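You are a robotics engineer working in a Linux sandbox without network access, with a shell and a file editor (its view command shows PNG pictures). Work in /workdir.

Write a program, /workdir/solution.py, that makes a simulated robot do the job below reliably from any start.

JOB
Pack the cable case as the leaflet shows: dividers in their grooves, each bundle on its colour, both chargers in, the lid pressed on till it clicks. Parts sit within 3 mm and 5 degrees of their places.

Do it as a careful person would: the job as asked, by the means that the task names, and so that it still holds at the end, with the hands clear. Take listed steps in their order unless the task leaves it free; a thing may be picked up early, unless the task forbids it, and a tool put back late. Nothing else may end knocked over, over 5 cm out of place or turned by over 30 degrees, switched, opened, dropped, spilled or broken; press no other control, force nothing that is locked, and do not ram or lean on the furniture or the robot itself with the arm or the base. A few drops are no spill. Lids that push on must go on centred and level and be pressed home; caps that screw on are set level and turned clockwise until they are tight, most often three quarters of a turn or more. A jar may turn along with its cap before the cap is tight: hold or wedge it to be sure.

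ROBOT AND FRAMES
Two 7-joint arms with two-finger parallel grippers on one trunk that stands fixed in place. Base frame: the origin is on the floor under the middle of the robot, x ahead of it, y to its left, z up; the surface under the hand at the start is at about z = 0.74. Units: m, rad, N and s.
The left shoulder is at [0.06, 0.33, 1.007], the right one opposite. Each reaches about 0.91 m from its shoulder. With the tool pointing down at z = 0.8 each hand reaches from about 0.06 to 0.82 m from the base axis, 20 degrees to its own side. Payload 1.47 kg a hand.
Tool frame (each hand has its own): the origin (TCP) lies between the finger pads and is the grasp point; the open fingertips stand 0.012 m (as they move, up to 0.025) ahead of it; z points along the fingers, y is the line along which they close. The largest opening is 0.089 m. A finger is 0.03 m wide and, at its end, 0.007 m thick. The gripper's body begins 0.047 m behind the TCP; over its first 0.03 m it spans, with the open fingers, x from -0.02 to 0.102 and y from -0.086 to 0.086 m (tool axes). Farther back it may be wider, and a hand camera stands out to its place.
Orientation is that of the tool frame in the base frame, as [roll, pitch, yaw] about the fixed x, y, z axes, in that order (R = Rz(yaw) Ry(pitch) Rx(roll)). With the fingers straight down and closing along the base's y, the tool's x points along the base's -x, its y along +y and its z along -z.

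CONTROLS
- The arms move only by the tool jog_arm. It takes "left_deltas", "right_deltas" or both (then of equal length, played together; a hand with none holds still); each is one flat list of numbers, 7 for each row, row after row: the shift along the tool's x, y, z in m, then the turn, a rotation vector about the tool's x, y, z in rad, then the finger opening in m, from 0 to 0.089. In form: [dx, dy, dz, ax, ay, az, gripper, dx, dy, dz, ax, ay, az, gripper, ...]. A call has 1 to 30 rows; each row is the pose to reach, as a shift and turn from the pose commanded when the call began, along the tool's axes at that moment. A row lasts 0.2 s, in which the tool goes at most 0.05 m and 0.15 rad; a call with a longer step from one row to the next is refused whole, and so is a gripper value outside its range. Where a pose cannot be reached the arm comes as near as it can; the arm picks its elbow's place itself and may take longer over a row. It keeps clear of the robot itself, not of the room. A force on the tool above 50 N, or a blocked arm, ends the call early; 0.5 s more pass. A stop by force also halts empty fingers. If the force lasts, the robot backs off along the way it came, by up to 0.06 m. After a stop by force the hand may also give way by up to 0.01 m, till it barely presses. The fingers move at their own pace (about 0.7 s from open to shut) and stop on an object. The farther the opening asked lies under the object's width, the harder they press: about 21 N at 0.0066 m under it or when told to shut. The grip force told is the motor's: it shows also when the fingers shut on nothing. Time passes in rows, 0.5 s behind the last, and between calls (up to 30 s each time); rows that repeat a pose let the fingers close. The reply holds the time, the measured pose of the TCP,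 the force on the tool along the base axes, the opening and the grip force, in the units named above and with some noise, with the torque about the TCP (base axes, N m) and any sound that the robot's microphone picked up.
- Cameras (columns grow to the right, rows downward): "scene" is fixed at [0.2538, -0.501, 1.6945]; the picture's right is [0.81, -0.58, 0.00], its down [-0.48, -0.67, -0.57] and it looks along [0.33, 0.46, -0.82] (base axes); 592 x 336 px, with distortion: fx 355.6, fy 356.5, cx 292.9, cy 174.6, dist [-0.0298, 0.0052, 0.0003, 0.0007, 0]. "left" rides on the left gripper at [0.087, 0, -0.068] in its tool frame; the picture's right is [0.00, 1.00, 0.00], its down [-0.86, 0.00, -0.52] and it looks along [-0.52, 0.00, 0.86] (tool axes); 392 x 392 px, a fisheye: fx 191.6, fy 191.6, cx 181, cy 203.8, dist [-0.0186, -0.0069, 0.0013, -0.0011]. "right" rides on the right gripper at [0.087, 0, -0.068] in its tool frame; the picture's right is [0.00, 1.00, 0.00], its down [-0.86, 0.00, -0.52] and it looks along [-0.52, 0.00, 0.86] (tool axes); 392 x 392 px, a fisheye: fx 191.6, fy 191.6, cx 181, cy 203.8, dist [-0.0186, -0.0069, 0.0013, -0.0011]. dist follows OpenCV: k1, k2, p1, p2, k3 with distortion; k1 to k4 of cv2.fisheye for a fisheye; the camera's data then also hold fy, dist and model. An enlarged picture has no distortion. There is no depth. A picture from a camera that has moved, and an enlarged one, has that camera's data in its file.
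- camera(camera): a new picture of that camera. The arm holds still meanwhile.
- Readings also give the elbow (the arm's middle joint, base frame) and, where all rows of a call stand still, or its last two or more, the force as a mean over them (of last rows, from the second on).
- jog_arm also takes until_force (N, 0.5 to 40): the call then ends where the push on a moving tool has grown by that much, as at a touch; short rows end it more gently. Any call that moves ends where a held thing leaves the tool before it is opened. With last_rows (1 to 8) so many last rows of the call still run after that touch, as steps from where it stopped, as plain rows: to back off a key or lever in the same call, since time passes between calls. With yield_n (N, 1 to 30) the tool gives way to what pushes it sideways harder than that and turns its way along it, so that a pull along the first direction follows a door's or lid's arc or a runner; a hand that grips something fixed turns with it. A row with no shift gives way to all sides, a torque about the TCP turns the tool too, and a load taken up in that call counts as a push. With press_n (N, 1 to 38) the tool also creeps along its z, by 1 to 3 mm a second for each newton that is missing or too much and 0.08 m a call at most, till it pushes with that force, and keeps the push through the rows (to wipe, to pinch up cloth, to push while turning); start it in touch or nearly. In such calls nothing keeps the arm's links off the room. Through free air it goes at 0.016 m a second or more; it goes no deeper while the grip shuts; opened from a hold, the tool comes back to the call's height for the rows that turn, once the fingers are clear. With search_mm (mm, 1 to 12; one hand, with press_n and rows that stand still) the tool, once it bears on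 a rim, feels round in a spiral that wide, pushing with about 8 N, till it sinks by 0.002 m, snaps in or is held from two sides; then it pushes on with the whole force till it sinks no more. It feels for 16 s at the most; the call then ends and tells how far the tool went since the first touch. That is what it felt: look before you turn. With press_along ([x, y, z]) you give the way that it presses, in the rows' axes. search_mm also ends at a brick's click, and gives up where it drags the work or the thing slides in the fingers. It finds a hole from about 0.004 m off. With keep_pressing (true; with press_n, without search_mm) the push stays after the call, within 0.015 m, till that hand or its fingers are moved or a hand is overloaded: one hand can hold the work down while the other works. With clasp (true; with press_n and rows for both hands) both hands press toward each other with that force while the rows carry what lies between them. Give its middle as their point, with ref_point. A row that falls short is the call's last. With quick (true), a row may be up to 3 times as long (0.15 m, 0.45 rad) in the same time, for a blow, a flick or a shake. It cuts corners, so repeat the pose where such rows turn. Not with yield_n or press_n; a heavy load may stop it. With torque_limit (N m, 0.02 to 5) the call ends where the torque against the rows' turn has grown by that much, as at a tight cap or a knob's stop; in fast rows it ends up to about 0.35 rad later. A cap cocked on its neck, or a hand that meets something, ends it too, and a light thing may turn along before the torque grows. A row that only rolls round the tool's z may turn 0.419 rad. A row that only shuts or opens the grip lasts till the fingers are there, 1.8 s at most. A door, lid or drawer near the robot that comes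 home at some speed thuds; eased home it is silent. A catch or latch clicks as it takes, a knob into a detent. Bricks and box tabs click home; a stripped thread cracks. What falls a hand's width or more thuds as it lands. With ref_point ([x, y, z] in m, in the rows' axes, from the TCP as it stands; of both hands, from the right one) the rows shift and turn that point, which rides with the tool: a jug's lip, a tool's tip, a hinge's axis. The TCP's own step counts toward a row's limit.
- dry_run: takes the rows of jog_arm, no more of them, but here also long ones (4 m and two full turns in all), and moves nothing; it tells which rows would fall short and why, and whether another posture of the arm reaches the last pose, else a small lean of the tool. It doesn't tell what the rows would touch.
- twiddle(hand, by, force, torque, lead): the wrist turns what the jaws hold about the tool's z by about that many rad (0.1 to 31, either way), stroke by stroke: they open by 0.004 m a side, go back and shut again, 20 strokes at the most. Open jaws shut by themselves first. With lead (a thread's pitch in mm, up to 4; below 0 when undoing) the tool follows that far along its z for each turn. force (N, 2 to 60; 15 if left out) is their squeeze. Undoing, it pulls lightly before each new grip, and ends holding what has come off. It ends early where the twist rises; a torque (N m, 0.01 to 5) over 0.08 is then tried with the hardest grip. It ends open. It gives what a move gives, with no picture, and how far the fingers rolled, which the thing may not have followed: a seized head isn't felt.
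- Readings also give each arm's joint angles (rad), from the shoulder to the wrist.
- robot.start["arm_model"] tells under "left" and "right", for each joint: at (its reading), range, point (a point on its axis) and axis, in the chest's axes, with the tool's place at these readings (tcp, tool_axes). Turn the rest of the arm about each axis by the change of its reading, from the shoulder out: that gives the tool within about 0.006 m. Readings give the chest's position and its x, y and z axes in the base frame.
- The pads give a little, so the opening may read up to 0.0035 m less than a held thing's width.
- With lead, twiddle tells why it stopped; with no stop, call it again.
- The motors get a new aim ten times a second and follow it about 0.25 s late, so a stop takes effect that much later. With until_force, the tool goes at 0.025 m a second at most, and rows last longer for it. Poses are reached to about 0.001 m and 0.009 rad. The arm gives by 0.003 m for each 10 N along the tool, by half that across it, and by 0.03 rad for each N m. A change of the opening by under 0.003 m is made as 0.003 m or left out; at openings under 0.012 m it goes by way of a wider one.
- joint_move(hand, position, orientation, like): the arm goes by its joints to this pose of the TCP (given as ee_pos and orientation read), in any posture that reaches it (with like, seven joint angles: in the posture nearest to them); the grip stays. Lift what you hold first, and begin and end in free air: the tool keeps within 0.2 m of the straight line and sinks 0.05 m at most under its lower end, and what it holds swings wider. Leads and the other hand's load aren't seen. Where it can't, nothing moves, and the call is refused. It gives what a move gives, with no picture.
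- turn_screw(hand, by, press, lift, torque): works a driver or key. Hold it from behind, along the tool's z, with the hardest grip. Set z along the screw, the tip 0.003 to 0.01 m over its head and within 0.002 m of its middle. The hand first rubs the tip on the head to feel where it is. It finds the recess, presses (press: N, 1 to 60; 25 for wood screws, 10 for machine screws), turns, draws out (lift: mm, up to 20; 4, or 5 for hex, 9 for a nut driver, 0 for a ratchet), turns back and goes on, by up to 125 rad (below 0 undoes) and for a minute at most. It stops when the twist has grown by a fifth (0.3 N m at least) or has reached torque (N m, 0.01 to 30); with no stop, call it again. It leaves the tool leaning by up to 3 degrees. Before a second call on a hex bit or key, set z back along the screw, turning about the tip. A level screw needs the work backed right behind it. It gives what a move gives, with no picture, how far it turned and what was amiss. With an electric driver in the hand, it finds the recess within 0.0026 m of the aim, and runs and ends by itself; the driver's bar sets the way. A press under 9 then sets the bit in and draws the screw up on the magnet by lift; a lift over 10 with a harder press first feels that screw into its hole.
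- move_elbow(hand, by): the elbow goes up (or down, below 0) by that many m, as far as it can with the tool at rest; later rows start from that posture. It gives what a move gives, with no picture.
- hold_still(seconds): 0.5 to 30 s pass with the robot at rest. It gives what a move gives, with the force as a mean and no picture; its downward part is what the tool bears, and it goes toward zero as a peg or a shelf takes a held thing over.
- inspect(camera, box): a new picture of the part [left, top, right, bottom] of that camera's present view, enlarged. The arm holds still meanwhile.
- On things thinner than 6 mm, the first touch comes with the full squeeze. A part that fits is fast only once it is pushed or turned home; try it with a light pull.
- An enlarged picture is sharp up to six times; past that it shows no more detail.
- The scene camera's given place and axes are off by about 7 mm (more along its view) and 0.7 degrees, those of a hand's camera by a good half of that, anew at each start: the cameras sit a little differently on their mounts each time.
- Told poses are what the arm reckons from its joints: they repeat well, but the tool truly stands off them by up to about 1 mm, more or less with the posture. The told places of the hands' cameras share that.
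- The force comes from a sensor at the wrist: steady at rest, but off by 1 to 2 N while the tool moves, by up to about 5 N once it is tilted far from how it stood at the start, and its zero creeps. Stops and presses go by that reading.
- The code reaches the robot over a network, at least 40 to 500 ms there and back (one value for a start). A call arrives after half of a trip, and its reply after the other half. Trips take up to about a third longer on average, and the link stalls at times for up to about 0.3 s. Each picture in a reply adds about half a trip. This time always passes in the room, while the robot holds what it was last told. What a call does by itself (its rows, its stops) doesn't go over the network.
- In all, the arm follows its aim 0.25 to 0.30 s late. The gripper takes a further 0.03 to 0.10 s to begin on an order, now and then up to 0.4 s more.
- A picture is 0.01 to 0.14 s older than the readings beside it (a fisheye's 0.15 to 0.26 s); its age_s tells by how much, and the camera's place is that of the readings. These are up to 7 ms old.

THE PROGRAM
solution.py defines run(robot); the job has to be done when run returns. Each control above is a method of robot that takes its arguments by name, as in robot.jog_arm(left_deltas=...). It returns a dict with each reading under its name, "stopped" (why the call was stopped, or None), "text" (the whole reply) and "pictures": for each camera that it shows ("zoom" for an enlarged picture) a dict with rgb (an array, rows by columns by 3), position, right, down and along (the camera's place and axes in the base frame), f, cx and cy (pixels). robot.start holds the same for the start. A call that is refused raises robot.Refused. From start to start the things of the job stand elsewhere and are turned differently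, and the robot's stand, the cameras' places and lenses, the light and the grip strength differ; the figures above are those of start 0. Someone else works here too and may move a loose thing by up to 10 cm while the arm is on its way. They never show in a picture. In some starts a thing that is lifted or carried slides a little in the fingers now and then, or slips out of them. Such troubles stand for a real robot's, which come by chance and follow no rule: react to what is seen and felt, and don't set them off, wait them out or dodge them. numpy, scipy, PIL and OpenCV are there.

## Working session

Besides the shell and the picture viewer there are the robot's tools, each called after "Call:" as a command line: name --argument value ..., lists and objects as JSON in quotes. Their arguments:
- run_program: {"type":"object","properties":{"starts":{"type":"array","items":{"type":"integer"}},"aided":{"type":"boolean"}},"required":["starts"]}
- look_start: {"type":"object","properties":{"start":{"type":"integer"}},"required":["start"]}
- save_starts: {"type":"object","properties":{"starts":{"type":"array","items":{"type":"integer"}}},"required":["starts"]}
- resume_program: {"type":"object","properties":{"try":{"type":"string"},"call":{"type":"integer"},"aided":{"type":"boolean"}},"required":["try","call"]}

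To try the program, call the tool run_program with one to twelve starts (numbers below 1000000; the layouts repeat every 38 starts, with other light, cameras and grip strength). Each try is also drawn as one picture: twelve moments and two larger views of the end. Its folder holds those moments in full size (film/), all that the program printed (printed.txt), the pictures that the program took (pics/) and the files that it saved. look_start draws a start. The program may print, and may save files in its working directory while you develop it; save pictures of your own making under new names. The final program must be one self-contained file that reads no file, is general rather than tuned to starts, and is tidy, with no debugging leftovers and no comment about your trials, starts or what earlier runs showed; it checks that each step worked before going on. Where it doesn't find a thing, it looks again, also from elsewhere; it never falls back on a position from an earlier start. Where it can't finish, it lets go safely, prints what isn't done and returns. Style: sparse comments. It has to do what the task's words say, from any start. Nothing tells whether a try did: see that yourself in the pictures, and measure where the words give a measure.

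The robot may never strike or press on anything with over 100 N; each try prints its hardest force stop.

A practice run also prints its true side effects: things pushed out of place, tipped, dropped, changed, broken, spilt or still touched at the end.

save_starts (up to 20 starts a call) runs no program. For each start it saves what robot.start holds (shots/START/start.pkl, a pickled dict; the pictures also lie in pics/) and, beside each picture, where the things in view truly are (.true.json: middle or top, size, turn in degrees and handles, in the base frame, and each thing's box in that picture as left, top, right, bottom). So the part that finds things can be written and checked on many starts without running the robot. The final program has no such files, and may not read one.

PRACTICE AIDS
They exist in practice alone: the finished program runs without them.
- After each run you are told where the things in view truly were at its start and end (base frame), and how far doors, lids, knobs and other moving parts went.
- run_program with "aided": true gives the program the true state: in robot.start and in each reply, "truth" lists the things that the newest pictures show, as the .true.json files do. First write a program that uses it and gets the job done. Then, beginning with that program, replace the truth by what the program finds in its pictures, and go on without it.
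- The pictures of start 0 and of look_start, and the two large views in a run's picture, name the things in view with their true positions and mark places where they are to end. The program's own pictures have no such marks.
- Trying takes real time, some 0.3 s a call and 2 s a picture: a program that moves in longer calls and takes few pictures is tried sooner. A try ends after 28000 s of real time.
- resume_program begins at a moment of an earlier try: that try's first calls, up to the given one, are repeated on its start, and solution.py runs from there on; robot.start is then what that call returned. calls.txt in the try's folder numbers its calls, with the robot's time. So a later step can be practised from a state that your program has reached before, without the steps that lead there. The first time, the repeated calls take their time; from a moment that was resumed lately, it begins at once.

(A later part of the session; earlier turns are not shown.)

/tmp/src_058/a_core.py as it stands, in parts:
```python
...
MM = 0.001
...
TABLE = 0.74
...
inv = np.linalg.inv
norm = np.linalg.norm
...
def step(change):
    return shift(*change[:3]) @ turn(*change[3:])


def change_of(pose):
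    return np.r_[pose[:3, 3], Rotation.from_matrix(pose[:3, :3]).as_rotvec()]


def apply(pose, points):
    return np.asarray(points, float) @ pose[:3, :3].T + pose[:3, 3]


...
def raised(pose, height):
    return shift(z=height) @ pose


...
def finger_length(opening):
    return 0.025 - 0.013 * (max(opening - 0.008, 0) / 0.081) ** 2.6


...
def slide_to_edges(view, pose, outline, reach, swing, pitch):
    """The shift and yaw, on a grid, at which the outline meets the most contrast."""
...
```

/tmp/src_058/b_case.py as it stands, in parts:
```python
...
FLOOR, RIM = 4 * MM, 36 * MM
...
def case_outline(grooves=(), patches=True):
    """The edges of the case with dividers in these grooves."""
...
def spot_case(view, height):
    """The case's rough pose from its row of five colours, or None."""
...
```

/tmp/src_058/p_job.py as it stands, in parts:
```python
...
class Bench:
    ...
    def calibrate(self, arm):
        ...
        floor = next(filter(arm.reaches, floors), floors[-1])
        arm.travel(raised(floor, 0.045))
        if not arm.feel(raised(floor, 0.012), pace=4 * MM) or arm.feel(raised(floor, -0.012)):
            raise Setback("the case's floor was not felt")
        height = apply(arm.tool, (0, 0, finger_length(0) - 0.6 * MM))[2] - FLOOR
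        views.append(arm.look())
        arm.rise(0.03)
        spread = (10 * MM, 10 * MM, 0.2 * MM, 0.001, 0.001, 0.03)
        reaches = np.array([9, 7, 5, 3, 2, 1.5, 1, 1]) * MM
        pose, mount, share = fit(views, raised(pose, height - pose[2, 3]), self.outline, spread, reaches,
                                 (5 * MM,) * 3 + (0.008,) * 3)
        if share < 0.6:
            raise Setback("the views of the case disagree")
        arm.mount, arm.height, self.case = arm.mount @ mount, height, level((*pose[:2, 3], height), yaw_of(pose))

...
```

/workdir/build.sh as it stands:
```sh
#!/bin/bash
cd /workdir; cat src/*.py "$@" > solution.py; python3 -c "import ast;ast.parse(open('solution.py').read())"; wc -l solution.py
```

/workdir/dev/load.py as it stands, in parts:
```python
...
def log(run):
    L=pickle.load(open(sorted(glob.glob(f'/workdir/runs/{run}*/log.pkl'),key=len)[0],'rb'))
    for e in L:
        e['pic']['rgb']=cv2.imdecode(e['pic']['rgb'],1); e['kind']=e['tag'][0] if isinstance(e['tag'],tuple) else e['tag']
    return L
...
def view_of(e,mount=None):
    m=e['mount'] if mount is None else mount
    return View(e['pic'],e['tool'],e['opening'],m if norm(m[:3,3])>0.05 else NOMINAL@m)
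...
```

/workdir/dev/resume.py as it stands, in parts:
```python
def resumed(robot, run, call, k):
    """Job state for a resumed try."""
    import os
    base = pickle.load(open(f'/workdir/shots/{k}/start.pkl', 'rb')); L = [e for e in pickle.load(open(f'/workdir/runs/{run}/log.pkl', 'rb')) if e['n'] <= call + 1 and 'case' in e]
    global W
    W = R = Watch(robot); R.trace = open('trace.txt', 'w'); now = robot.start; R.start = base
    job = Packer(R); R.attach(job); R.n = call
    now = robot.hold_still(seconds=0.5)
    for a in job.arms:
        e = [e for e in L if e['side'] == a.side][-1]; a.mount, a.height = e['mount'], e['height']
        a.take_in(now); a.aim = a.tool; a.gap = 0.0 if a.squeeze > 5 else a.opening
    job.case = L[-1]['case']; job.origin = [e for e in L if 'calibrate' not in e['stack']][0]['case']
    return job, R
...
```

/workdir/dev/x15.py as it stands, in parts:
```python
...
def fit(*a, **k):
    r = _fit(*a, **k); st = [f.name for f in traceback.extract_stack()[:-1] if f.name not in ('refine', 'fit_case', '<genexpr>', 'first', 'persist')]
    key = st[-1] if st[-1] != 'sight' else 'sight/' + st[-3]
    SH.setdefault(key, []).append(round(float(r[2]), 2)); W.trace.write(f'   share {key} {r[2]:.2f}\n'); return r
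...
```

```bash
cd /workdir && cat > /tmp/a.py <<'E'
exec(open('/workdir/dev/load.py').read())
from multiprocessing import Pool
SP=(10*MM,10*MM,0.2*MM,0.001,0.001,0.03); MS=(5*MM,)*3+(0.008,)*3
S={'old':[9,7,5,3,2,1.5,1,1],'rep':[9,9,9,7,7,7,5,5,3,2,1.5,1,1],'rep2':[12,12,12,9,9,9,7,7,5,5,3,2,1.5,1,1],'geo':np.geomspace(13,0.9,20)}
def one(f):
    out=[]; L=pickle.load(open(f,'rb'))
    for side in ('left','right'):
        G=[e for e in L if isinstance(e,dict) and 'calibrate' in e.get('stack',()) and e['side']==side and 'mount' in e][:6]
        if len(G)<6 or '037_start35' in f: continue
        for e in G: e['pic']['rgb']=cv2.imdecode(e['pic']['rgb'],1)
        h=apply(G[5]['tool'],(0,0,finger_length(0)-0.6*MM))[2]-FLOOR; pose=raised(G[5]['case'],h-G[5]['case'][2,3]); r=[]
        for reaches in S.values():
            p,m,sh=fit([view_of(e) for e in G],pose,case_outline(),SP,np.array(reaches)*MM,MS); r.append([sh,*change_of(m)*1000])
        out.append((f.split('/')[-2],side,r))
    return out
fs=[f for f in sorted(glob.glob('/workdir/runs/0[3-6]*/log.pkl'))]
with Pool(4) as P: R=sum(P.map(one,fs),[])
A=np.array([r[2] for r in R]); print(A.shape,'loss',(A[:,:,0].max(1,keepdims=True)-A[:,:,0]).max(0))
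for r,a in zip(R,A):
    if np.ptp(a[:,1:4],axis=0).max()>0.4: print(r[:2]); print(a)
print('mount sd',A[:,3,1:].std(0))
E
time timeout 560 python3 /tmp/a.py
```

```text
(133, 4, 7) loss [0.19 0.02 0.02 0.01]
('031_start11', 'right')
[[ 0.84 -0.82  4.51 -1.22 -0.08  4.15 -0.6 ]
 [ 0.83 -0.73  5.1  -1.09  2.74  3.81  0.08]
 [ 0.83 -0.73  5.11 -1.08  2.81  3.78  0.09]
 [ 0.83 -0.76  4.88 -1.12  1.74  3.9  -0.28]]
('037_start28', 'left')
[[ 0.82 -4.84  2.88  5.81  2.7   1.43  0.06]
 [ 0.82 -4.91  3.97  6.09  7.86  1.67 -0.01]
 [ 0.82 -4.92  3.97  6.08  7.86  1.71 -0.01]
 [ 0.82 -4.93  3.97  6.09  7.9   1.75  0.05]]
('040_start7', 'right')
[[ 0.77  4.55 -2.17  0.54 -4.61 -3.02 -2.41]
 [ 0.74  4.59 -0.39  1.04  3.7  -3.21 -0.6 ]
 [ 0.74  4.58 -0.34  1.05  3.94 -3.18 -0.54]
 [ 0.77  4.54 -2.17  0.54 -4.63 -3.01 -2.35]]
('060_start102', 'right')
[[ 0.53  3.06  3.89  3.82  7.29  0.21 -1.09]
 [ 0.72  8.7   3.88  4.19  5.51  5.79 -0.21]
 [ 0.72  8.7   3.88  4.2   5.56  5.82 -0.24]
 [ 0.72  8.72  3.87  4.21  5.54  5.72 -0.26]]
mount sd [3.03 2.44 4.45 5.91 4.52 4.43]
real	1m38.172s
user	3m8.376s
sys	0m2.683s
```

```bash
cd /workdir && python3 - <<'E'
p='src/p_job.py'; s=open(p).read()
old='''        reaches = np.array([9, 7, 5, 3, 2, 1.5, 1, 1]) * MM
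        pose, mount, share = fit(views, raised(pose, height - pose[2, 3]), self.outline, spread, reaches,
                                 (5 * MM,) * 3 + (0.008,) * 3)
'''
new='''        pose, mount, share = fit(views, raised(pose, height - pose[2, 3]), self.outline, spread,
                                 np.geomspace(13, 0.9, 20) * MM, (5 * MM,) * 3 + (0.008,) * 3)
'''
assert old in s; open(p,'w').write(s.replace(old,new))
E
cat > /tmp/a.py <<'E'
exec(open('/workdir/dev/load.py').read())
from multiprocessing import Pool
SP=(10*MM,10*MM,0.2*MM,0.001,0.001,0.03); MS=(5*MM,)*3+(0.008,)*3
def one(f):
    out=[]; rng=np.random.default_rng(abs(hash(f))%9999)
    L=pickle.load(open(f,'rb'))
    for side in ('left','right'):
        G=[e for e in L if isinstance(e,dict) and 'calibrate' in e.get('stack',()) and e['side']==side and 'mount' in e][-6:]
        later=[e for e in L if e['side']==side and 'calibrate' not in e['stack'] and e.get('height')]
        if len(G)<6 or not later: continue
        for e in G: e['pic']['rgb']=cv2.imdecode(e['pic']['rgb'],1)
        true=later[0]['mount']; h=later[0]['height']
        for trial in range(4):
            dm=rng.normal(size=6)*np.r_[[5.5*MM]*3,[0.008]*3]; told=true@step(dm)
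            v=view_of(G[2],told); p=spot_case(v,TABLE+8*MM)
            if p is None: out.append([0,99,*dm*1000]); continue
            pose=slide_to_edges(v,p,case_outline(),14*MM,0.07,2*MM); pose=raised(pose,h-pose[2,3])
            p,m,sh=fit([view_of(e,told) for e in G],pose,case_outline(),SP,np.geomspace(13,0.9,20)*MM,MS)
            d=change_of(inv(true)@told@m); pt=np.array([0,-0.03,0.11]); out.append([sh,norm(d[:3]+np.cross(d[3:],pt))*1000,*dm*1000])
    return out
fs=[f for f in sorted(glob.glob('/workdir/runs/0[4-6]*/log.pkl'))]
with Pool(4) as P: R=np.array(sum(P.map(one,fs),[]))
print(len(R)); print(R[(R[:,0]<0.6)|(R[:,1]>0.8)])
E
time timeout 560 python3 /tmp/a.py
```

```text
272
[[  0.56  15.39  -8.86 -10.08   2.52  -3.87 -13.73  12.87]]
real	2m56.226s
user	5m38.696s
sys	0m3.478s
```

```bash
cd /workdir && for f in runs/0[3-6]*/printed.txt; do d=$(dirname $f); if ! grep -q "## drop" $f; then grep -H -o -E "^(set_divider|lay_bundle|seat_charger|fit_lid): .*(left the tool|slipped)|# slid [0-9]+ [a-z ]+\[[^]]*\]" $f | sed -E 's/the (left|right) arm stopped in row [0-9]+ \((left|right) hand\)://; s#runs/##; s#/printed.txt##'; fi; done | cut -c1-100 | awk '{print}' | head -70; ./build.sh; cp solution.py /tmp/sol_061.py; rm -rf /tmp/src_061; cp -r src /tmp/src_061
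```

```text
030_start11:# slid 94 case divider [-2.  0.  4.]
030_start11:# slid 139 case divider [-46.  12.  48.]
030_start11:set_divider:  the held thing left the tool
030_start27:# slid 495 case lid [-3. -1. 12.]
030_start6:# slid 550 case lid [-2. -0.  9.]
030_start8:# slid 479 case lid [-2.  0. 13.]
031_start11:set_divider:  the held thing left the tool
031_start11:# slid 513 travel charger [1. 1. 5.]
031_start11:# slid 539 case lid [-2. -0.  7.]
031_start35:set_divider:  the held thing left the tool
031_start35:set_divider:  the held thing left the tool
036_start23:# slid 86 case divider [-3.  0.  4.]
036_start28:# slid 356 cable bundle [-11.  -0. 104.]
036_start28:# slid 357 cable bundle [ -1.  -0. -60.]
036_start28:# slid 358 cable bundle [  0.  -0. -40.]
036_start28:# slid 361 cable bundle [  0.   0. 100.]
036_start28:# slid 362 cable bundle [240. 113. 100.]
036_start28:# slid 364 cable bundle [-252. -112. -196.]
037_start12:# slid 92 case divider [-48.  22.  49.]
037_start12:set_divider:  the held thing left the tool
037_start12:# slid 222 case divider [-42.  27. 156.]
037_start12:set_divider: the left arm stopped (left hand): the held thing left the tool
037_start12:# slid 276 case divider [-8. 31. 90.]
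037_start12:set_divider:  the held thing left the tool
037_start23:set_divider:  the held thing left the tool
037_start23:# slid 181 case divider [-4. -2.  8.]
037_start28:# slid 360 cable bundle [-11.  -0. 106.]
037_start28:# slid 361 cable bundle [  0.  -0. -60.]
037_start28:# slid 362 cable bundle [ -0.   1. -40.]
037_start28:# slid 365 cable bundle [ -1.   0. 100.]
037_start28:# slid 366 cable bundle [239. 113. 103.]
037_start28:# slid 368 cable bundle [-279.    5.  -90.]
037_start28:lay_bundle:  the held thing left the tool
037_start28:# slid 574 cable bundle [-2. -8.  2.]
037_start28:# slid 622 cable bundle [19.  5. 95.]
037_start28:# slid 623 cable bundle [ -1.  -0. -59.]
037_start28:# slid 624 cable bundle [ -0.   0. -41.]
037_start28:# slid 627 cable bundle [ -0.  -0. 100.]
037_start28:# slid 628 cable bundle [256. 116.  97.]
037_start28:# slid 629 cable bundle [-238. -111. -201.]
043_start39:# slid 225 cable bundle [-4. -1.  4.]
043_start39:# slid 239 cable bundle [ 6. -1. -5.]
043_start44:# slid 353 cable bundle [-5.  2.  2.]
043_start44:# slid 356 cable bundle [ 6.  0. -5.]
043_start44:fit_lid:  the held thing left the tool
043_start44:fit_lid:  the held thing left the tool
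043_start45:fit_lid:  the held thing left the tool
051_start105:fit_lid:  the held thing left the tool
051_start109:set_divider:  the held thing left the tool
051_start109:fit_lid:  the held thing left the tool
058_start110:set_divider:  the held thing left the tool
058_start110:set_divider:  the held thing left the tool
058_start113:set_divider:  the held thing left the tool
058_start120:fit_lid:  the held thing left the tool
2008 solution.py
```

Call:
run_program --starts '[122,123,124,125,126,127,128,129,130,131,132,133]'

```text
start 122: the program ran to its end; ended at 911 s after 544 calls; force stops 0; side effects: none; picture: runs/061_start122/film.png
truly, at the start (base frame, m): case divider middle [0.56, -0.24, 0.766], turned -90.0 degrees; case divider middle [0.596, -0.24, 0.766], turned -90.0 degrees; case divider middle [0.632, -0.24, 0.766], turned -90.0 degrees; case divider middle [0.668, -0.24, 0.766], turned -90.0 degrees; cable bundle middle [0.766, 0.321, 0.761], turned 3.0 degrees; cable bundle middle [0.729, 0.396, 0.761], turned -28.0 degrees; cable bundle middle [0.595, 0.429, 0.757], turned -149.0 degrees; cable bundle middle [0.59, 0.282, 0.761], turned -175.0 degrees; cable bundle middle [0.766, 0.252, 0.761], turned 0.0 degrees; travel charger middle [0.75, -0.296, 0.759], turned 175.0 degrees; travel charger middle [0.504, -0.179, 0.758], turned -121.0 degrees; case lid middle [0.768, 0.04, 0.762], turned -90.0 degrees; orange t-shirt middle [0.587, -0.485, 0.767], its own corners (two of the hem, then the upper outer ends) [[0.578, -0.524, 0.746], [0.596, -0.538, 0.745], [0.678, -0.492, 0.746], [0.508, -0.581, 0.745]], the middle of its top edge [0.538, -0.481, 0.745], 25% lying open; cable case middle [0.595, 0.04, 0.766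], turned -90.0 degrees; laundry basket middle [0.6, -0.492, 0.76], turned -90.0 degrees; green work board middle [0.678, 0.04, 0.75], turned -90.0 degrees
truly, at the end (base frame, m): case divider middle [0.6, 0.146, 0.767], turned 179.0 degrees; case divider middle [0.599, 0.1, 0.767], turned 179.0 degrees; case divider middle [0.598, 0.008, 0.767], turned 179.0 degrees; case divider middle [0.599, 0.054, 0.767], turned 179.0 degrees; cable bundle middle [0.599, 0.169, 0.765], turned -3.0 degrees; cable bundle middle [0.598, 0.123, 0.765], turned 0.0 degrees; cable bundle middle [0.599, 0.077, 0.765], turned 2.0 degrees; cable bundle middle [0.598, 0.032, 0.765], turned 0.0 degrees; cable bundle middle [0.598, -0.015, 0.765], turned -2.0 degrees; travel charger middle [0.567, -0.073, 0.763], turned -91.0 degrees; travel charger middle [0.629, -0.074, 0.763], turned 89.0 degrees; case lid middle [0.598, 0.043, 0.791], turned -91.0 degrees; orange t-shirt middle [0.587, -0.485, 0.767], its own corners (two of the hem, then the upper outer ends) [[0.578, -0.524, 0.746], [0.596, -0.538, 0.745], [0.678, -0.492, 0.746], [0.508, -0.581, 0.745]], the middle of its top edge [0.538, -0.481, 0.745], 25% lying open; laundry basket middle [0.6, -0.492, 0.76], turned -90.0 degrees

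start 123: the program ran to its end; ended at 757 s after 500 calls; force stops 0; side effects: none; picture: runs/061_start123/film.png
truly, at the start (base frame, m): case divider middle [0.51, -0.29, 0.766], turned -90.0 degrees; case divider middle [0.546, -0.29, 0.766], turned -90.0 degrees; case divider middle [0.582, -0.29, 0.766], turned -90.0 degrees; case divider middle [0.618, -0.29, 0.766], turned -90.0 degrees; cable bundle middle [0.716, 0.271, 0.761], turned 3.0 degrees; cable bundle middle [0.705, 0.34, 0.761], turned -2.0 degrees; cable bundle middle [0.521, 0.351, 0.761], turned 132.0 degrees; cable bundle middle [0.513, 0.252, 0.761], turned -2.0 degrees; cable bundle middle [0.645, 0.19, 0.761], turned -6.0 degrees; travel charger middle [0.685, -0.206, 0.759], turned -77.0 degrees; travel charger middle [0.691, -0.283, 0.759], turned -132.0 degrees; case lid middle [0.718, -0.01, 0.762], turned -90.0 degrees; cable case middle [0.544, -0.01, 0.766], turned -90.0 degrees; orange t-shirt middle [0.537, -0.535, 0.767], its own corners (two of the hem, then the upper outer ends) [[0.528, -0.574, 0.746], [0.546, -0.588, 0.745], [0.628, -0.542, 0.746], [0.458, -0.631, 0.745]], the middle of its top edge [0.488, -0.531, 0.745], 25% lying open; laundry basket middle [0.55, -0.542, 0.76], turned -90.0 degrees; green work board middle [0.628, -0.01, 0.75], turned -90.0 degrees
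truly, at the end (base frame, m): case divider middle [0.552, 0.097, 0.767], turned 180.0 degrees; case divider middle [0.552, 0.051, 0.767], turned 180.0 degrees; case divider middle [0.552, 0.005, 0.767], turned 180.0 degrees; case divider middle [0.552, -0.041, 0.767], turned 180.0 degrees; cable bundle middle [0.552, 0.121, 0.765], turned -2.0 degrees; cable bundle middle [0.553, 0.075, 0.765], turned 1.0 degrees; cable bundle middle [0.552, 0.03, 0.765], turned 2.0 degrees; cable bundle middle [0.552, -0.017, 0.765], turned 0.0 degrees; cable bundle middle [0.552, -0.064, 0.765], turned -2.0 degrees; travel charger middle [0.521, -0.122, 0.763], turned -90.0 degrees; travel charger middle [0.583, -0.122, 0.763], turned 90.0 degrees; case lid middle [0.552, -0.006, 0.791], turned -90.0 degrees; orange t-shirt middle [0.537, -0.535, 0.767], its own corners (two of the hem, then the upper outer ends) [[0.528, -0.574, 0.746], [0.546, -0.588, 0.745], [0.628, -0.542, 0.746], [0.458, -0.631, 0.745]], the middle of its top edge [0.488, -0.531, 0.745], 25% lying open; laundry basket middle [0.55, -0.542, 0.76], turned -90.0 degrees; cable case middle [0.552, -0.006, 0.766], turned -90.0 degrees
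set_divider: the right arm stopped in row 6 (right hand): the held thing left the tool; the commanded pose is now the measured one

start 124: the program ran to its end; ended at 1042 s after 578 calls; force stops 0; side effects: none; picture: runs/061_start124/film.png
truly, at the start (base frame, m): case divider middle [0.56, -0.24, 0.766], turned -90.0 degrees; case divider middle [0.596, -0.24, 0.766], turned -90.0 degrees; case divider middle [0.632, -0.24, 0.766], turned -90.0 degrees; case divider middle [0.668, -0.24, 0.766], turned -90.0 degrees; cable bundle middle [0.766, 0.321, 0.761], turned 3.0 degrees; cable bundle middle [0.755, 0.39, 0.761], turned -2.0 degrees; cable bundle middle [0.558, 0.409, 0.758], turned -58.0 degrees; cable bundle middle [0.61, 0.254, 0.761], turned 153.0 degrees; cable bundle middle [0.766, 0.252, 0.761], turned 0.0 degrees; travel charger middle [0.71, -0.191, 0.759], turned 7.0 degrees; travel charger middle [0.81, -0.218, 0.759], turned -175.0 degrees; case lid middle [0.768, 0.04, 0.762], turned -90.0 degrees; orange t-shirt middle [0.587, -0.485, 0.767], its own corners (two of the hem, then the upper outer ends) [[0.578, -0.524, 0.746], [0.596, -0.538, 0.745], [0.678, -0.492, 0.746], [0.508, -0.581, 0.745]], the middle of its top edge [0.538, -0.481, 0.745], 25% lying open; cable case middle [0.595, 0.04, 0.766], turned -90.0 degrees; laundry basket middle [0.6, -0.492, 0.76], turned -90.0 degrees; green work board middle [0.678, 0.04, 0.75], turned -90.0 degrees
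truly, at the end (base frame, m): case divider middle [0.6, 0.144, 0.767], turned 179.0 degrees; case divider middle [0.6, 0.097, 0.767], turned 179.0 degrees; case divider middle [0.6, 0.052, 0.767], turned 179.0 degrees; case divider middle [0.599, 0.006, 0.767], turned 179.0 degrees; cable bundle middle [0.6, 0.167, 0.765], turned -2.0 degrees; cable bundle middle [0.6, 0.12, 0.765], turned 0.0 degrees; cable bundle middle [0.6, 0.075, 0.765], turned 1.0 degrees; cable bundle middle [0.6, 0.028, 0.765], turned 0.0 degrees; cable bundle middle [0.599, -0.017, 0.765], turned -2.0 degrees; travel charger middle [0.568, -0.075, 0.763], turned -91.0 degrees; travel charger middle [0.629, -0.076, 0.763], turned 90.0 degrees; case lid middle [0.599, 0.041, 0.791], turned -90.0 degrees; orange t-shirt middle [0.587, -0.485, 0.767], its own corners (two of the hem, then the upper outer ends) [[0.578, -0.524, 0.746], [0.596, -0.538, 0.745], [0.678, -0.492, 0.746], [0.508, -0.581, 0.745]], the middle of its top edge [0.538, -0.481, 0.745], 25% lying open; laundry basket middle [0.6, -0.492, 0.76], turned -90.0 degrees
fit_lid: it is no longer where it was

start 125: the program ran to its end; ended at 1278 s after 659 calls; force stops 0; side effects: none; picture: runs/061_start125/film.png
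truly, at the start (base frame, m): case divider middle [0.56, -0.34, 0.766], turned -90.0 degrees; case divider middle [0.596, -0.34, 0.766], turned -90.0 degrees; case divider middle [0.632, -0.34, 0.766], turned -90.0 degrees; case divider middle [0.668, -0.34, 0.766], turned -90.0 degrees; cable bundle middle [0.766, 0.221, 0.761], turned 3.0 degrees; cable bundle middle [0.719, 0.333, 0.757], turned -108.0 degrees; cable bundle middle [0.593, 0.291, 0.76], turned -48.0 degrees; cable bundle middle [0.611, 0.175, 0.761], turned -5.0 degrees; cable bundle middle [0.766, 0.152, 0.761], turned 0.0 degrees; travel charger middle [0.741, -0.279, 0.759], turned -133.0 degrees; travel charger middle [0.786, -0.386, 0.759], turned -163.0 degrees; case lid middle [0.768, -0.06, 0.762], turned -90.0 degrees; cable case middle [0.594, -0.06, 0.766], turned -90.0 degrees; orange t-shirt middle [0.587, -0.585, 0.767], its own corners (two of the hem, then the upper outer ends) [[0.578, -0.624, 0.746], [0.596, -0.638, 0.745], [0.678, -0.592, 0.746], [0.508, -0.681, 0.745]], the middle of its top edge [0.538, -0.581, 0.745], 25% lying open; laundry basket middle [0.6, -0.592, 0.76], turned -90.0 degrees; green work board middle [0.678, -0.06, 0.75], turned -90.0 degrees
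truly, at the end (base frame, m): case divider middle [0.599, 0.04, 0.767], turned -180.0 degrees; case divider middle [0.6, -0.006, 0.767], turned -180.0 degrees; case divider middle [0.6, -0.098, 0.767], turned -180.0 degrees; case divider middle [0.6, -0.052, 0.767], turned -180.0 degrees; cable bundle middle [0.599, 0.064, 0.765], turned -1.0 degrees; cable bundle middle [0.6, 0.017, 0.765], turned 2.0 degrees; cable bundle middle [0.599, -0.027, 0.765], turned 3.0 degrees; cable bundle middle [0.6, -0.074, 0.765], turned 1.0 degrees; cable bundle middle [0.6, -0.122, 0.765], turned 0.0 degrees; travel charger middle [0.57, -0.179, 0.763], turned -90.0 degrees; travel charger middle [0.631, -0.179, 0.763], turned 90.0 degrees; case lid middle [0.6, -0.063, 0.791], turned -90.0 degrees; orange t-shirt middle [0.587, -0.585, 0.767], its own corners (two of the hem, then the upper outer ends) [[0.578, -0.624, 0.746], [0.596, -0.638, 0.745], [0.678, -0.592, 0.746], [0.508, -0.681, 0.745]], the middle of its top edge [0.538, -0.581, 0.745], 25% lying open; cable case middle [0.6, -0.063, 0.766], turned -90.0 degrees; laundry basket middle [0.6, -0.592, 0.76], turned -90.0 degrees

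start 126: the program ran to its end; ended at 730 s after 494 calls; force stops 0; side effects: none; picture: runs/061_start126/film.png
truly, at the start (base frame, m): case divider middle [0.51, -0.19, 0.766], turned -90.0 degrees; case divider middle [0.546, -0.19, 0.766], turned -90.0 degrees; case divider middle [0.582, -0.19, 0.766], turned -90.0 degrees; case divider middle [0.618, -0.19, 0.766], turned -90.0 degrees; cable bundle middle [0.716, 0.371, 0.761], turned 3.0 degrees; cable bundle middle [0.729, 0.454, 0.761], turned -8.0 degrees; cable bundle middle [0.537, 0.463, 0.757], turned -109.0 degrees; cable bundle middle [0.585, 0.337, 0.761], turned -4.0 degrees; cable bundle middle [0.716, 0.302, 0.761], turned 0.0 degrees; travel charger middle [0.744, -0.169, 0.759], turned -132.0 degrees; travel charger middle [0.715, -0.235, 0.759], turned -85.0 degrees; case lid middle [0.718, 0.09, 0.762], turned -90.0 degrees; cable case middle [0.545, 0.09, 0.766], turned -90.0 degrees; green work board middle [0.628, 0.09, 0.75], turned -90.0 degrees; orange t-shirt middle [0.537, -0.435, 0.767], its own corners (two of the hem, then the upper outer ends) [[0.528, -0.474, 0.746], [0.546, -0.488, 0.745], [0.628, -0.442, 0.746], [0.458, -0.531, 0.745]], the middle of its top edge [0.488, -0.431, 0.745], 25% lying open; laundry basket middle [0.55, -0.442, 0.76], turned -90.0 degrees
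truly, at the end (base frame, m): case divider middle [0.552, 0.144, 0.767], turned 178.0 degrees; case divider middle [0.553, 0.191, 0.767], turned 178.0 degrees; case divider middle [0.551, 0.098, 0.767], turned 178.0 degrees; case divider middle [0.55, 0.053, 0.767], turned 178.0 degrees; cable bundle middle [0.554, 0.214, 0.765], turned -3.0 degrees; cable bundle middle [0.552, 0.167, 0.765], turned -1.0 degrees; cable bundle middle [0.552, 0.123, 0.765], turned 1.0 degrees; cable bundle middle [0.55, 0.076, 0.765], turned -2.0 degrees; cable bundle middle [0.549, 0.031, 0.765], turned -3.0 degrees; travel charger middle [0.516, -0.028, 0.763], turned -92.0 degrees; travel charger middle [0.579, -0.03, 0.763], turned 88.0 degrees; case lid middle [0.55, 0.088, 0.791], turned -92.0 degrees; orange t-shirt middle [0.537, -0.435, 0.767], its own corners (two of the hem, then the upper outer ends) [[0.528, -0.474, 0.746], [0.546, -0.488, 0.745], [0.628, -0.442, 0.746], [0.458, -0.531, 0.745]], the middle of its top edge [0.488, -0.431, 0.745], 25% lying open; laundry basket middle [0.55, -0.442, 0.76], turned -90.0 degrees; cable case middle [0.55, 0.088, 0.766], turned -92.0 degrees

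start 127: the program ran to its end; ended at 1028 s after 584 calls; force stops 0; side effects: none; picture: runs/061_start127/film.png
truly, at the start (base frame, m): case divider middle [0.51, -0.29, 0.766], turned -90.0 degrees; case divider middle [0.546, -0.29, 0.766], turned -90.0 degrees; case divider middle [0.582, -0.29, 0.766], turned -90.0 degrees; case divider middle [0.618, -0.29, 0.766], turned -90.0 degrees; cable bundle middle [0.716, 0.271, 0.761], turned 3.0 degrees; cable bundle middle [0.67, 0.335, 0.761], turned 19.0 degrees; cable bundle middle [0.524, 0.344, 0.761], turned -22.0 degrees; cable bundle middle [0.561, 0.225, 0.761], turned -5.0 degrees; cable bundle middle [0.699, 0.203, 0.761], turned 168.0 degrees; travel charger middle [0.713, -0.23, 0.759], turned 51.0 degrees; travel charger middle [0.455, -0.291, 0.759], turned 110.0 degrees; case lid middle [0.718, -0.01, 0.762], turned -90.0 degrees; cable case middle [0.544, -0.01, 0.766], turned -90.0 degrees; green work board middle [0.628, -0.01, 0.75], turned -90.0 degrees; orange t-shirt middle [0.537, -0.535, 0.767], its own corners (two of the hem, then the upper outer ends) [[0.528, -0.574, 0.746], [0.546, -0.588, 0.745], [0.628, -0.542, 0.746], [0.458, -0.631, 0.745]], the middle of its top edge [0.488, -0.531, 0.745], 25% lying open
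truly, at the end (base frame, m): case divider middle [0.551, 0.095, 0.767], turned 180.0 degrees; case divider middle [0.551, 0.049, 0.767], turned 180.0 degrees; case divider middle [0.551, -0.043, 0.767], turned 180.0 degrees; case divider middle [0.551, 0.003, 0.767], turned 180.0 degrees; cable bundle middle [0.552, 0.118, 0.765], turned -1.0 degrees; cable bundle middle [0.551, 0.071, 0.765], turned 1.0 degrees; cable bundle middle [0.55, 0.026, 0.765], turned 2.0 degrees; cable bundle middle [0.551, -0.02, 0.765], turned 0.0 degrees; cable bundle middle [0.55, -0.065, 0.765], turned -1.0 degrees; travel charger middle [0.52, -0.125, 0.763], turned -90.0 degrees; travel charger middle [0.582, -0.125, 0.763], turned 90.0 degrees; case lid middle [0.551, -0.009, 0.791], turned -90.0 degrees; orange t-shirt middle [0.537, -0.535, 0.767], its own corners (two of the hem, then the upper outer ends) [[0.528, -0.574, 0.746], [0.546, -0.588, 0.745], [0.628, -0.542, 0.746], [0.458, -0.631, 0.745]], the middle of its top edge [0.488, -0.531, 0.745], 25% lying open; laundry basket middle [0.55, -0.542, 0.76], turned -90.0 degrees; cable case middle [0.551, -0.009, 0.766], turned -90.0 degrees
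seat_charger: the charger was not seen in the fingers

start 128: the program ran to its end; ended at 815 s after 508 calls; force stops 0; side effects: none; picture: runs/061_start128/film.png
truly, at the start (base frame, m): case divider middle [0.51, -0.19, 0.766], turned -90.0 degrees; case divider middle [0.546, -0.19, 0.766], turned -90.0 degrees; case divider middle [0.582, -0.19, 0.766], turned -90.0 degrees; case divider middle [0.618, -0.19, 0.766], turned -90.0 degrees; cable bundle middle [0.716, 0.371, 0.761], turned 3.0 degrees; cable bundle middle [0.668, 0.44, 0.761], turned 7.0 degrees; cable bundle middle [0.538, 0.414, 0.761], turned -14.0 degrees; cable bundle middle [0.555, 0.293, 0.761], turned -169.0 degrees; cable bundle middle [0.716, 0.302, 0.761], turned 0.0 degrees; travel charger middle [0.756, -0.114, 0.759], turned 53.0 degrees; travel charger middle [0.775, -0.232, 0.759], turned -175.0 degrees; case lid middle [0.718, 0.09, 0.762], turned -90.0 degrees; cable case middle [0.545, 0.09, 0.766], turned -90.0 degrees; orange t-shirt middle [0.537, -0.435, 0.767], its own corners (two of the hem, then the upper outer ends) [[0.528, -0.474, 0.746], [0.546, -0.488, 0.745], [0.628, -0.442, 0.746], [0.458, -0.531, 0.745]], the middle of its top edge [0.488, -0.431, 0.745], 25% lying open; laundry basket middle [0.55, -0.442, 0.76], turned -90.0 degrees; green work board middle [0.628, 0.09, 0.75], turned -90.0 degrees
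truly, at the end (base frame, m): case divider middle [0.549, 0.193, 0.767], turned 180.0 degrees; case divider middle [0.549, 0.147, 0.767], turned 180.0 degrees; case divider middle [0.548, 0.102, 0.767], turned 180.0 degrees; case divider middle [0.548, 0.056, 0.767], turned 180.0 degrees; cable bundle middle [0.549, 0.218, 0.765], turned -1.0 degrees; cable bundle middle [0.548, 0.17, 0.765], turned 1.0 degrees; cable bundle middle [0.548, 0.125, 0.765], turned 2.0 degrees; cable bundle middle [0.547, 0.079, 0.765], turned 1.0 degrees; cable bundle middle [0.547, 0.034, 0.765], turned -1.0 degrees; travel charger middle [0.516, -0.026, 0.763], turned -91.0 degrees; travel charger middle [0.579, -0.026, 0.763], turned 90.0 degrees; case lid middle [0.548, 0.09, 0.791], turned -90.0 degrees; orange t-shirt middle [0.537, -0.435, 0.767], its own corners (two of the hem, then the upper outer ends) [[0.528, -0.474, 0.746], [0.546, -0.488, 0.745], [0.628, -0.442, 0.746], [0.458, -0.531, 0.745]], the middle of its top edge [0.488, -0.431, 0.745], 25% lying open; laundry basket middle [0.55, -0.442, 0.76], turned -90.0 degrees; cable case middle [0.548, 0.09, 0.766], turned -90.0 degrees

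start 129: the program ran to its end; ended at 2378 s after 1818 calls; force stops 0; side effects: none; picture: runs/061_start129/film.png
truly, at the start (base frame, m): case divider middle [0.511, -0.34, 0.766], turned -90.0 degrees; case divider middle [0.547, -0.34, 0.766], turned -90.0 degrees; case divider middle [0.583, -0.34, 0.766], turned -90.0 degrees; case divider middle [0.619, -0.34, 0.766], turned -90.0 degrees; cable bundle middle [0.564, 0.317, 0.76], turned -172.0 degrees; cable bundle middle [0.701, 0.324, 0.758], turned -140.0 degrees; cable bundle middle [0.555, 0.26, 0.761], turned 6.0 degrees; cable bundle middle [0.56, 0.175, 0.761], turned -5.0 degrees; cable bundle middle [0.721, 0.183, 0.761], turned 125.0 degrees; travel charger middle [0.716, -0.277, 0.759], turned 176.0 degrees; travel charger middle [0.701, -0.387, 0.759], turned 33.0 degrees; case lid middle [0.718, -0.06, 0.762], turned -90.0 degrees; orange t-shirt middle [0.537, -0.585, 0.767], its own corners (two of the hem, then the upper outer ends) [[0.528, -0.624, 0.746], [0.546, -0.638, 0.745], [0.628, -0.592, 0.746], [0.458, -0.681, 0.745]], the middle of its top edge [0.489, -0.581, 0.745], 25% lying open; laundry basket middle [0.55, -0.592, 0.76], turned -90.0 degrees; blue flannel middle [0.757, -0.54, 0.762], its own corners [[0.772, -0.57, 0.743], [0.748, -0.655, 0.752], [0.817, -0.602, 0.743], [0.736, -0.447, 0.745]], 26% lying open; cable case middle [0.545, -0.06, 0.766], turned -90.0 degrees
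truly, at the end (base frame, m): case divider middle [0.548, 0.042, 0.767], turned 180.0 degrees; case divider middle [0.548, -0.004, 0.767], turned 180.0 degrees; case divider middle [0.548, -0.096, 0.767], turned 180.0 degrees; case divider middle [0.548, -0.05, 0.767], turned 180.0 degrees; cable bundle middle [0.548, 0.066, 0.765], turned -1.0 degrees; cable bundle middle [0.548, 0.019, 0.765], turned 1.0 degrees; cable bundle middle [0.547, -0.027, 0.765], turned 2.0 degrees; cable bundle middle [0.547, -0.073, 0.765], turned 0.0 degrees; cable bundle middle [0.721, 0.183, 0.761], turned 125.0 degrees; travel charger middle [0.716, -0.277, 0.759], turned 176.0 degrees; travel charger middle [0.701, -0.387, 0.759], turned 33.0 degrees; case lid middle [0.718, -0.06, 0.762], turned -90.0 degrees; orange t-shirt middle [0.537, -0.585, 0.767], its own corners (two of the hem, then the upper outer ends) [[0.528, -0.624, 0.746], [0.546, -0.638, 0.745], [0.628, -0.592, 0.746], [0.458, -0.681, 0.745]], the middle of its top edge [0.489, -0.581, 0.745], 25% lying open; cable case middle [0.547, -0.061, 0.766], turned -90.0 degrees; laundry basket middle [0.55, -0.592, 0.76], turned -90.0 degrees
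lay_bundle: it was not found
lay_bundle: it was not found
lay_bundle: it was not found
lay_bundle: it was not found
lay_bundle: it was not found
lay_bundle: it was not found
lay_bundle: it was not found
lay_bundle: it was not found
lay_bundle: it was not found
lay_bundle: it was not found
lay_bundle: it was not found
lay_bundle: it was not found
lay_bundle: it was not found
lay_bundle: it was not found
lay_bundle: it was not found
Not done: the bundles, the chargers, the lid (given up after 15 tries).

start 130: the program ran to its end; ended at 892 s after 612 calls; force stops 0; side effects: none; picture: runs/061_start130/film.png
truly, at the start (base frame, m): case divider middle [0.56, -0.19, 0.766], turned -90.0 degrees; case divider middle [0.596, -0.19, 0.766], turned -90.0 degrees; case divider middle [0.632, -0.19, 0.766], turned -90.0 degrees; case divider middle [0.668, -0.19, 0.766], turned -90.0 degrees; cable bundle middle [0.766, 0.371, 0.761], turned 3.0 degrees; cable bundle middle [0.771, 0.481, 0.757], turned -118.0 degrees; cable bundle middle [0.638, 0.424, 0.761], turned 116.0 degrees; cable bundle middle [0.636, 0.294, 0.761], turned 171.0 degrees; cable bundle middle [0.766, 0.302, 0.761], turned 0.0 degrees; travel charger middle [0.826, -0.224, 0.759], turned 169.0 degrees; travel charger middle [0.511, -0.241, 0.759], turned 168.0 degrees; case lid middle [0.768, 0.09, 0.762], turned -90.0 degrees; cable case middle [0.595, 0.09, 0.766], turned -90.0 degrees; orange t-shirt middle [0.587, -0.435, 0.767], its own corners (two of the hem, then the upper outer ends) [[0.578, -0.474, 0.746], [0.596, -0.488, 0.745], [0.678, -0.442, 0.746], [0.508, -0.531, 0.745]], the middle of its top edge [0.538, -0.431, 0.745], 25% lying open; laundry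 basket middle [0.6, -0.442, 0.76], turned -90.0 degrees; green work board middle [0.678, 0.09, 0.75], turned -90.0 degrees
truly, at the end (base frame, m): case divider middle [0.601, 0.193, 0.767], turned -1.0 degrees; case divider middle [0.6, 0.147, 0.767], turned 179.0 degrees; case divider middle [0.6, 0.101, 0.767], turned 179.0 degrees; case divider middle [0.599, 0.055, 0.767], turned 179.0 degrees; cable bundle middle [0.601, 0.217, 0.765], turned -2.0 degrees; cable bundle middle [0.6, 0.17, 0.765], turned 0.0 degrees; cable bundle middle [0.6, 0.124, 0.765], turned 1.0 degrees; cable bundle middle [0.599, 0.079, 0.765], turned 0.0 degrees; cable bundle middle [0.599, 0.033, 0.765], turned -2.0 degrees; travel charger middle [0.567, -0.026, 0.763], turned -91.0 degrees; travel charger middle [0.63, -0.026, 0.763], turned 89.0 degrees; case lid middle [0.6, 0.09, 0.791], turned -91.0 degrees; orange t-shirt middle [0.587, -0.435, 0.767], its own corners (two of the hem, then the upper outer ends) [[0.578, -0.474, 0.746], [0.596, -0.488, 0.745], [0.678, -0.442, 0.746], [0.508, -0.531, 0.745]], the middle of its top edge [0.538, -0.431, 0.745], 25% lying open; laundry basket middle [0.6, -0.442, 0.76], turned -90.0 degrees; cable case middle [0.6, 0.09, 0.766], turned -91.0 degrees

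start 131: the program ran to its end; ended at 938 s after 577 calls; force stops 0; side effects: none; picture: runs/061_start131/film.png
truly, at the start (base frame, m): case divider middle [0.51, -0.29, 0.766], turned -90.0 degrees; case divider middle [0.546, -0.29, 0.766], turned -90.0 degrees; case divider middle [0.582, -0.29, 0.766], turned -90.0 degrees; case divider middle [0.618, -0.29, 0.766], turned -90.0 degrees; cable bundle middle [0.716, 0.271, 0.761], turned 3.0 degrees; cable bundle middle [0.757, 0.381, 0.757], turned -117.0 degrees; cable bundle middle [0.544, 0.308, 0.761], turned 179.0 degrees; cable bundle middle [0.561, 0.225, 0.761], turned -5.0 degrees; cable bundle middle [0.716, 0.202, 0.761], turned 0.0 degrees; travel charger middle [0.752, -0.239, 0.759], turned 31.0 degrees; travel charger middle [0.746, -0.339, 0.759], turned 3.0 degrees; case lid middle [0.718, -0.01, 0.762], turned -90.0 degrees; cable case middle [0.544, -0.01, 0.766], turned -90.0 degrees; green work board middle [0.628, -0.01, 0.75], turned -90.0 degrees; orange t-shirt middle [0.537, -0.535, 0.767], its own corners (two of the hem, then the upper outer ends) [[0.528, -0.574, 0.746], [0.546, -0.588, 0.745], [0.628, -0.542, 0.746], [0.458, -0.631, 0.745]], the middle of its top edge [0.488, -0.531, 0.745], 25% lying open
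truly, at the end (base frame, m): case divider middle [0.552, 0.096, 0.767], turned 180.0 degrees; case divider middle [0.552, 0.05, 0.767], turned 180.0 degrees; case divider middle [0.552, 0.003, 0.767], turned 180.0 degrees; case divider middle [0.552, -0.042, 0.767], turned 180.0 degrees; cable bundle middle [0.552, 0.119, 0.765], turned -1.0 degrees; cable bundle middle [0.552, 0.073, 0.765], turned 2.0 degrees; cable bundle middle [0.552, 0.027, 0.765], turned 2.0 degrees; cable bundle middle [0.551, -0.019, 0.765], turned 0.0 degrees; cable bundle middle [0.551, -0.065, 0.765], turned -1.0 degrees; travel charger middle [0.52, -0.123, 0.763], turned -90.0 degrees; travel charger middle [0.582, -0.124, 0.763], turned 90.0 degrees; case lid middle [0.551, -0.008, 0.791], turned -90.0 degrees; orange t-shirt middle [0.537, -0.535, 0.767], its own corners (two of the hem, then the upper outer ends) [[0.528, -0.574, 0.746], [0.546, -0.588, 0.745], [0.628, -0.542, 0.746], [0.458, -0.631, 0.745]], the middle of its top edge [0.488, -0.531, 0.745], 25% lying open; laundry basket middle [0.55, -0.542, 0.76], turned -90.0 degrees; cable case middle [0.551, -0.008, 0.766], turned -90.0 degrees
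set_divider: the right arm stopped in row 7 (right hand): the held thing left the tool; the commanded pose is now the measured one

start 132: the program ran to its end; ended at 790 s after 502 calls; force stops 0; side effects: none; picture: runs/061_start132/film.png
truly, at the start (base frame, m): case divider middle [0.56, -0.34, 0.766], turned -90.0 degrees; case divider middle [0.596, -0.34, 0.766], turned -90.0 degrees; case divider middle [0.632, -0.34, 0.766], turned -90.0 degrees; case divider middle [0.668, -0.34, 0.766], turned -90.0 degrees; cable bundle middle [0.766, 0.221, 0.761], turned 3.0 degrees; cable bundle middle [0.755, 0.29, 0.761], turned -2.0 degrees; cable bundle middle [0.624, 0.28, 0.761], turned 97.0 degrees; cable bundle middle [0.611, 0.175, 0.761], turned -5.0 degrees; cable bundle middle [0.766, 0.152, 0.761], turned 0.0 degrees; travel charger middle [0.512, -0.294, 0.759], turned 180.0 degrees; travel charger middle [0.821, -0.379, 0.759], turned -107.0 degrees; case lid middle [0.768, -0.06, 0.762], turned -90.0 degrees; cable case middle [0.594, -0.06, 0.766], turned -90.0 degrees; green work board middle [0.678, -0.06, 0.75], turned -90.0 degrees
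truly, at the end (base frame, m): case divider middle [0.6, 0.041, 0.767], turned -180.0 degrees; case divider middle [0.6, -0.005, 0.767], turned -180.0 degrees; case divider middle [0.6, -0.051, 0.767], turned -180.0 degrees; case divider middle [0.6, -0.096, 0.767], turned -180.0 degrees; cable bundle middle [0.6, 0.065, 0.765], turned -1.0 degrees; cable bundle middle [0.6, 0.019, 0.765], turned 2.0 degrees; cable bundle middle [0.599, -0.029, 0.765], turned 2.0 degrees; cable bundle middle [0.601, -0.074, 0.765], turned 1.0 degrees; cable bundle middle [0.601, -0.119, 0.765], turned -2.0 degrees; travel charger middle [0.632, -0.178, 0.763], turned 90.0 degrees; travel charger middle [0.569, -0.178, 0.763], turned -90.0 degrees; case lid middle [0.6, -0.062, 0.791], turned -90.0 degrees; orange t-shirt middle [0.587, -0.585, 0.767], its own corners (two of the hem, then the upper outer ends) [[0.578, -0.624, 0.746], [0.596, -0.638, 0.745], [0.678, -0.592, 0.746], [0.508, -0.681, 0.745]], the middle of its top edge [0.538, -0.581, 0.745], 25% lying open; cable case middle [0.6, -0.062, 0.766], turned -90.0 degrees; laundry basket middle [0.6, -0.592, 0.76], turned -90.0 degrees

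start 133: the program ran to its end; ended at 1086 s after 640 calls; force stops 0; side effects: none; picture: runs/061_start133/film.png
truly, at the start (base frame, m): case divider middle [0.51, -0.24, 0.766], turned -90.0 degrees; case divider middle [0.546, -0.24, 0.766], turned -90.0 degrees; case divider middle [0.582, -0.24, 0.766], turned -90.0 degrees; case divider middle [0.618, -0.24, 0.766], turned -90.0 degrees; cable bundle middle [0.716, 0.321, 0.761], turned 3.0 degrees; cable bundle middle [0.703, 0.426, 0.757], turned 156.0 degrees; cable bundle middle [0.53, 0.415, 0.758], turned -53.0 degrees; cable bundle middle [0.593, 0.275, 0.761], turned 72.0 degrees; cable bundle middle [0.716, 0.252, 0.761], turned 0.0 degrees; travel charger middle [0.675, -0.192, 0.759], turned -153.0 degrees; travel charger middle [0.754, -0.289, 0.759], turned -73.0 degrees; case lid middle [0.718, 0.04, 0.762], turned -90.0 degrees; cable case middle [0.545, 0.04, 0.766], turned -90.0 degrees; green work board middle [0.628, 0.04, 0.75], turned -90.0 degrees; orange t-shirt middle [0.537, -0.485, 0.767], its own corners (two of the hem, then the upper outer ends) [[0.528, -0.524, 0.746], [0.546, -0.538, 0.745], [0.628, -0.492, 0.746], [0.458, -0.581, 0.745]], the middle of its top edge [0.488, -0.481, 0.745], 25% lying open; laundry basket middle [0.55, -0.492, 0.76], turned -90.0 degrees
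truly, at the end (base frame, m): case divider middle [0.55, 0.145, 0.767], turned -180.0 degrees; case divider middle [0.55, 0.098, 0.767], turned -180.0 degrees; case divider middle [0.551, 0.053, 0.767], turned -180.0 degrees; case divider middle [0.551, 0.006, 0.767], turned -180.0 degrees; cable bundle middle [0.551, 0.167, 0.765], turned -2.0 degrees; cable bundle middle [0.55, 0.121, 0.765], turned 1.0 degrees; cable bundle middle [0.55, 0.075, 0.765], turned 2.0 degrees; cable bundle middle [0.551, 0.029, 0.765], turned 0.0 degrees; cable bundle middle [0.55, -0.015, 0.765], turned -1.0 degrees; travel charger middle [0.519, -0.074, 0.763], turned -90.0 degrees; travel charger middle [0.582, -0.074, 0.763], turned 90.0 degrees; case lid middle [0.551, 0.042, 0.791], turned -90.0 degrees; orange t-shirt middle [0.537, -0.485, 0.767], its own corners (two of the hem, then the upper outer ends) [[0.528, -0.524, 0.746], [0.546, -0.538, 0.745], [0.628, -0.492, 0.746], [0.458, -0.581, 0.745]], the middle of its top edge [0.488, -0.481, 0.745], 25% lying open; laundry basket middle [0.55, -0.492, 0.76], turned -90.0 degrees; cable case middle [0.551, 0.042, 0.766], turned -90.0 degrees
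set_divider: the right arm stopped in row 6 (right hand): the held thing left the tool; the commanded pose is now the measured one
set_divider: the grip read 0.0000 m
```

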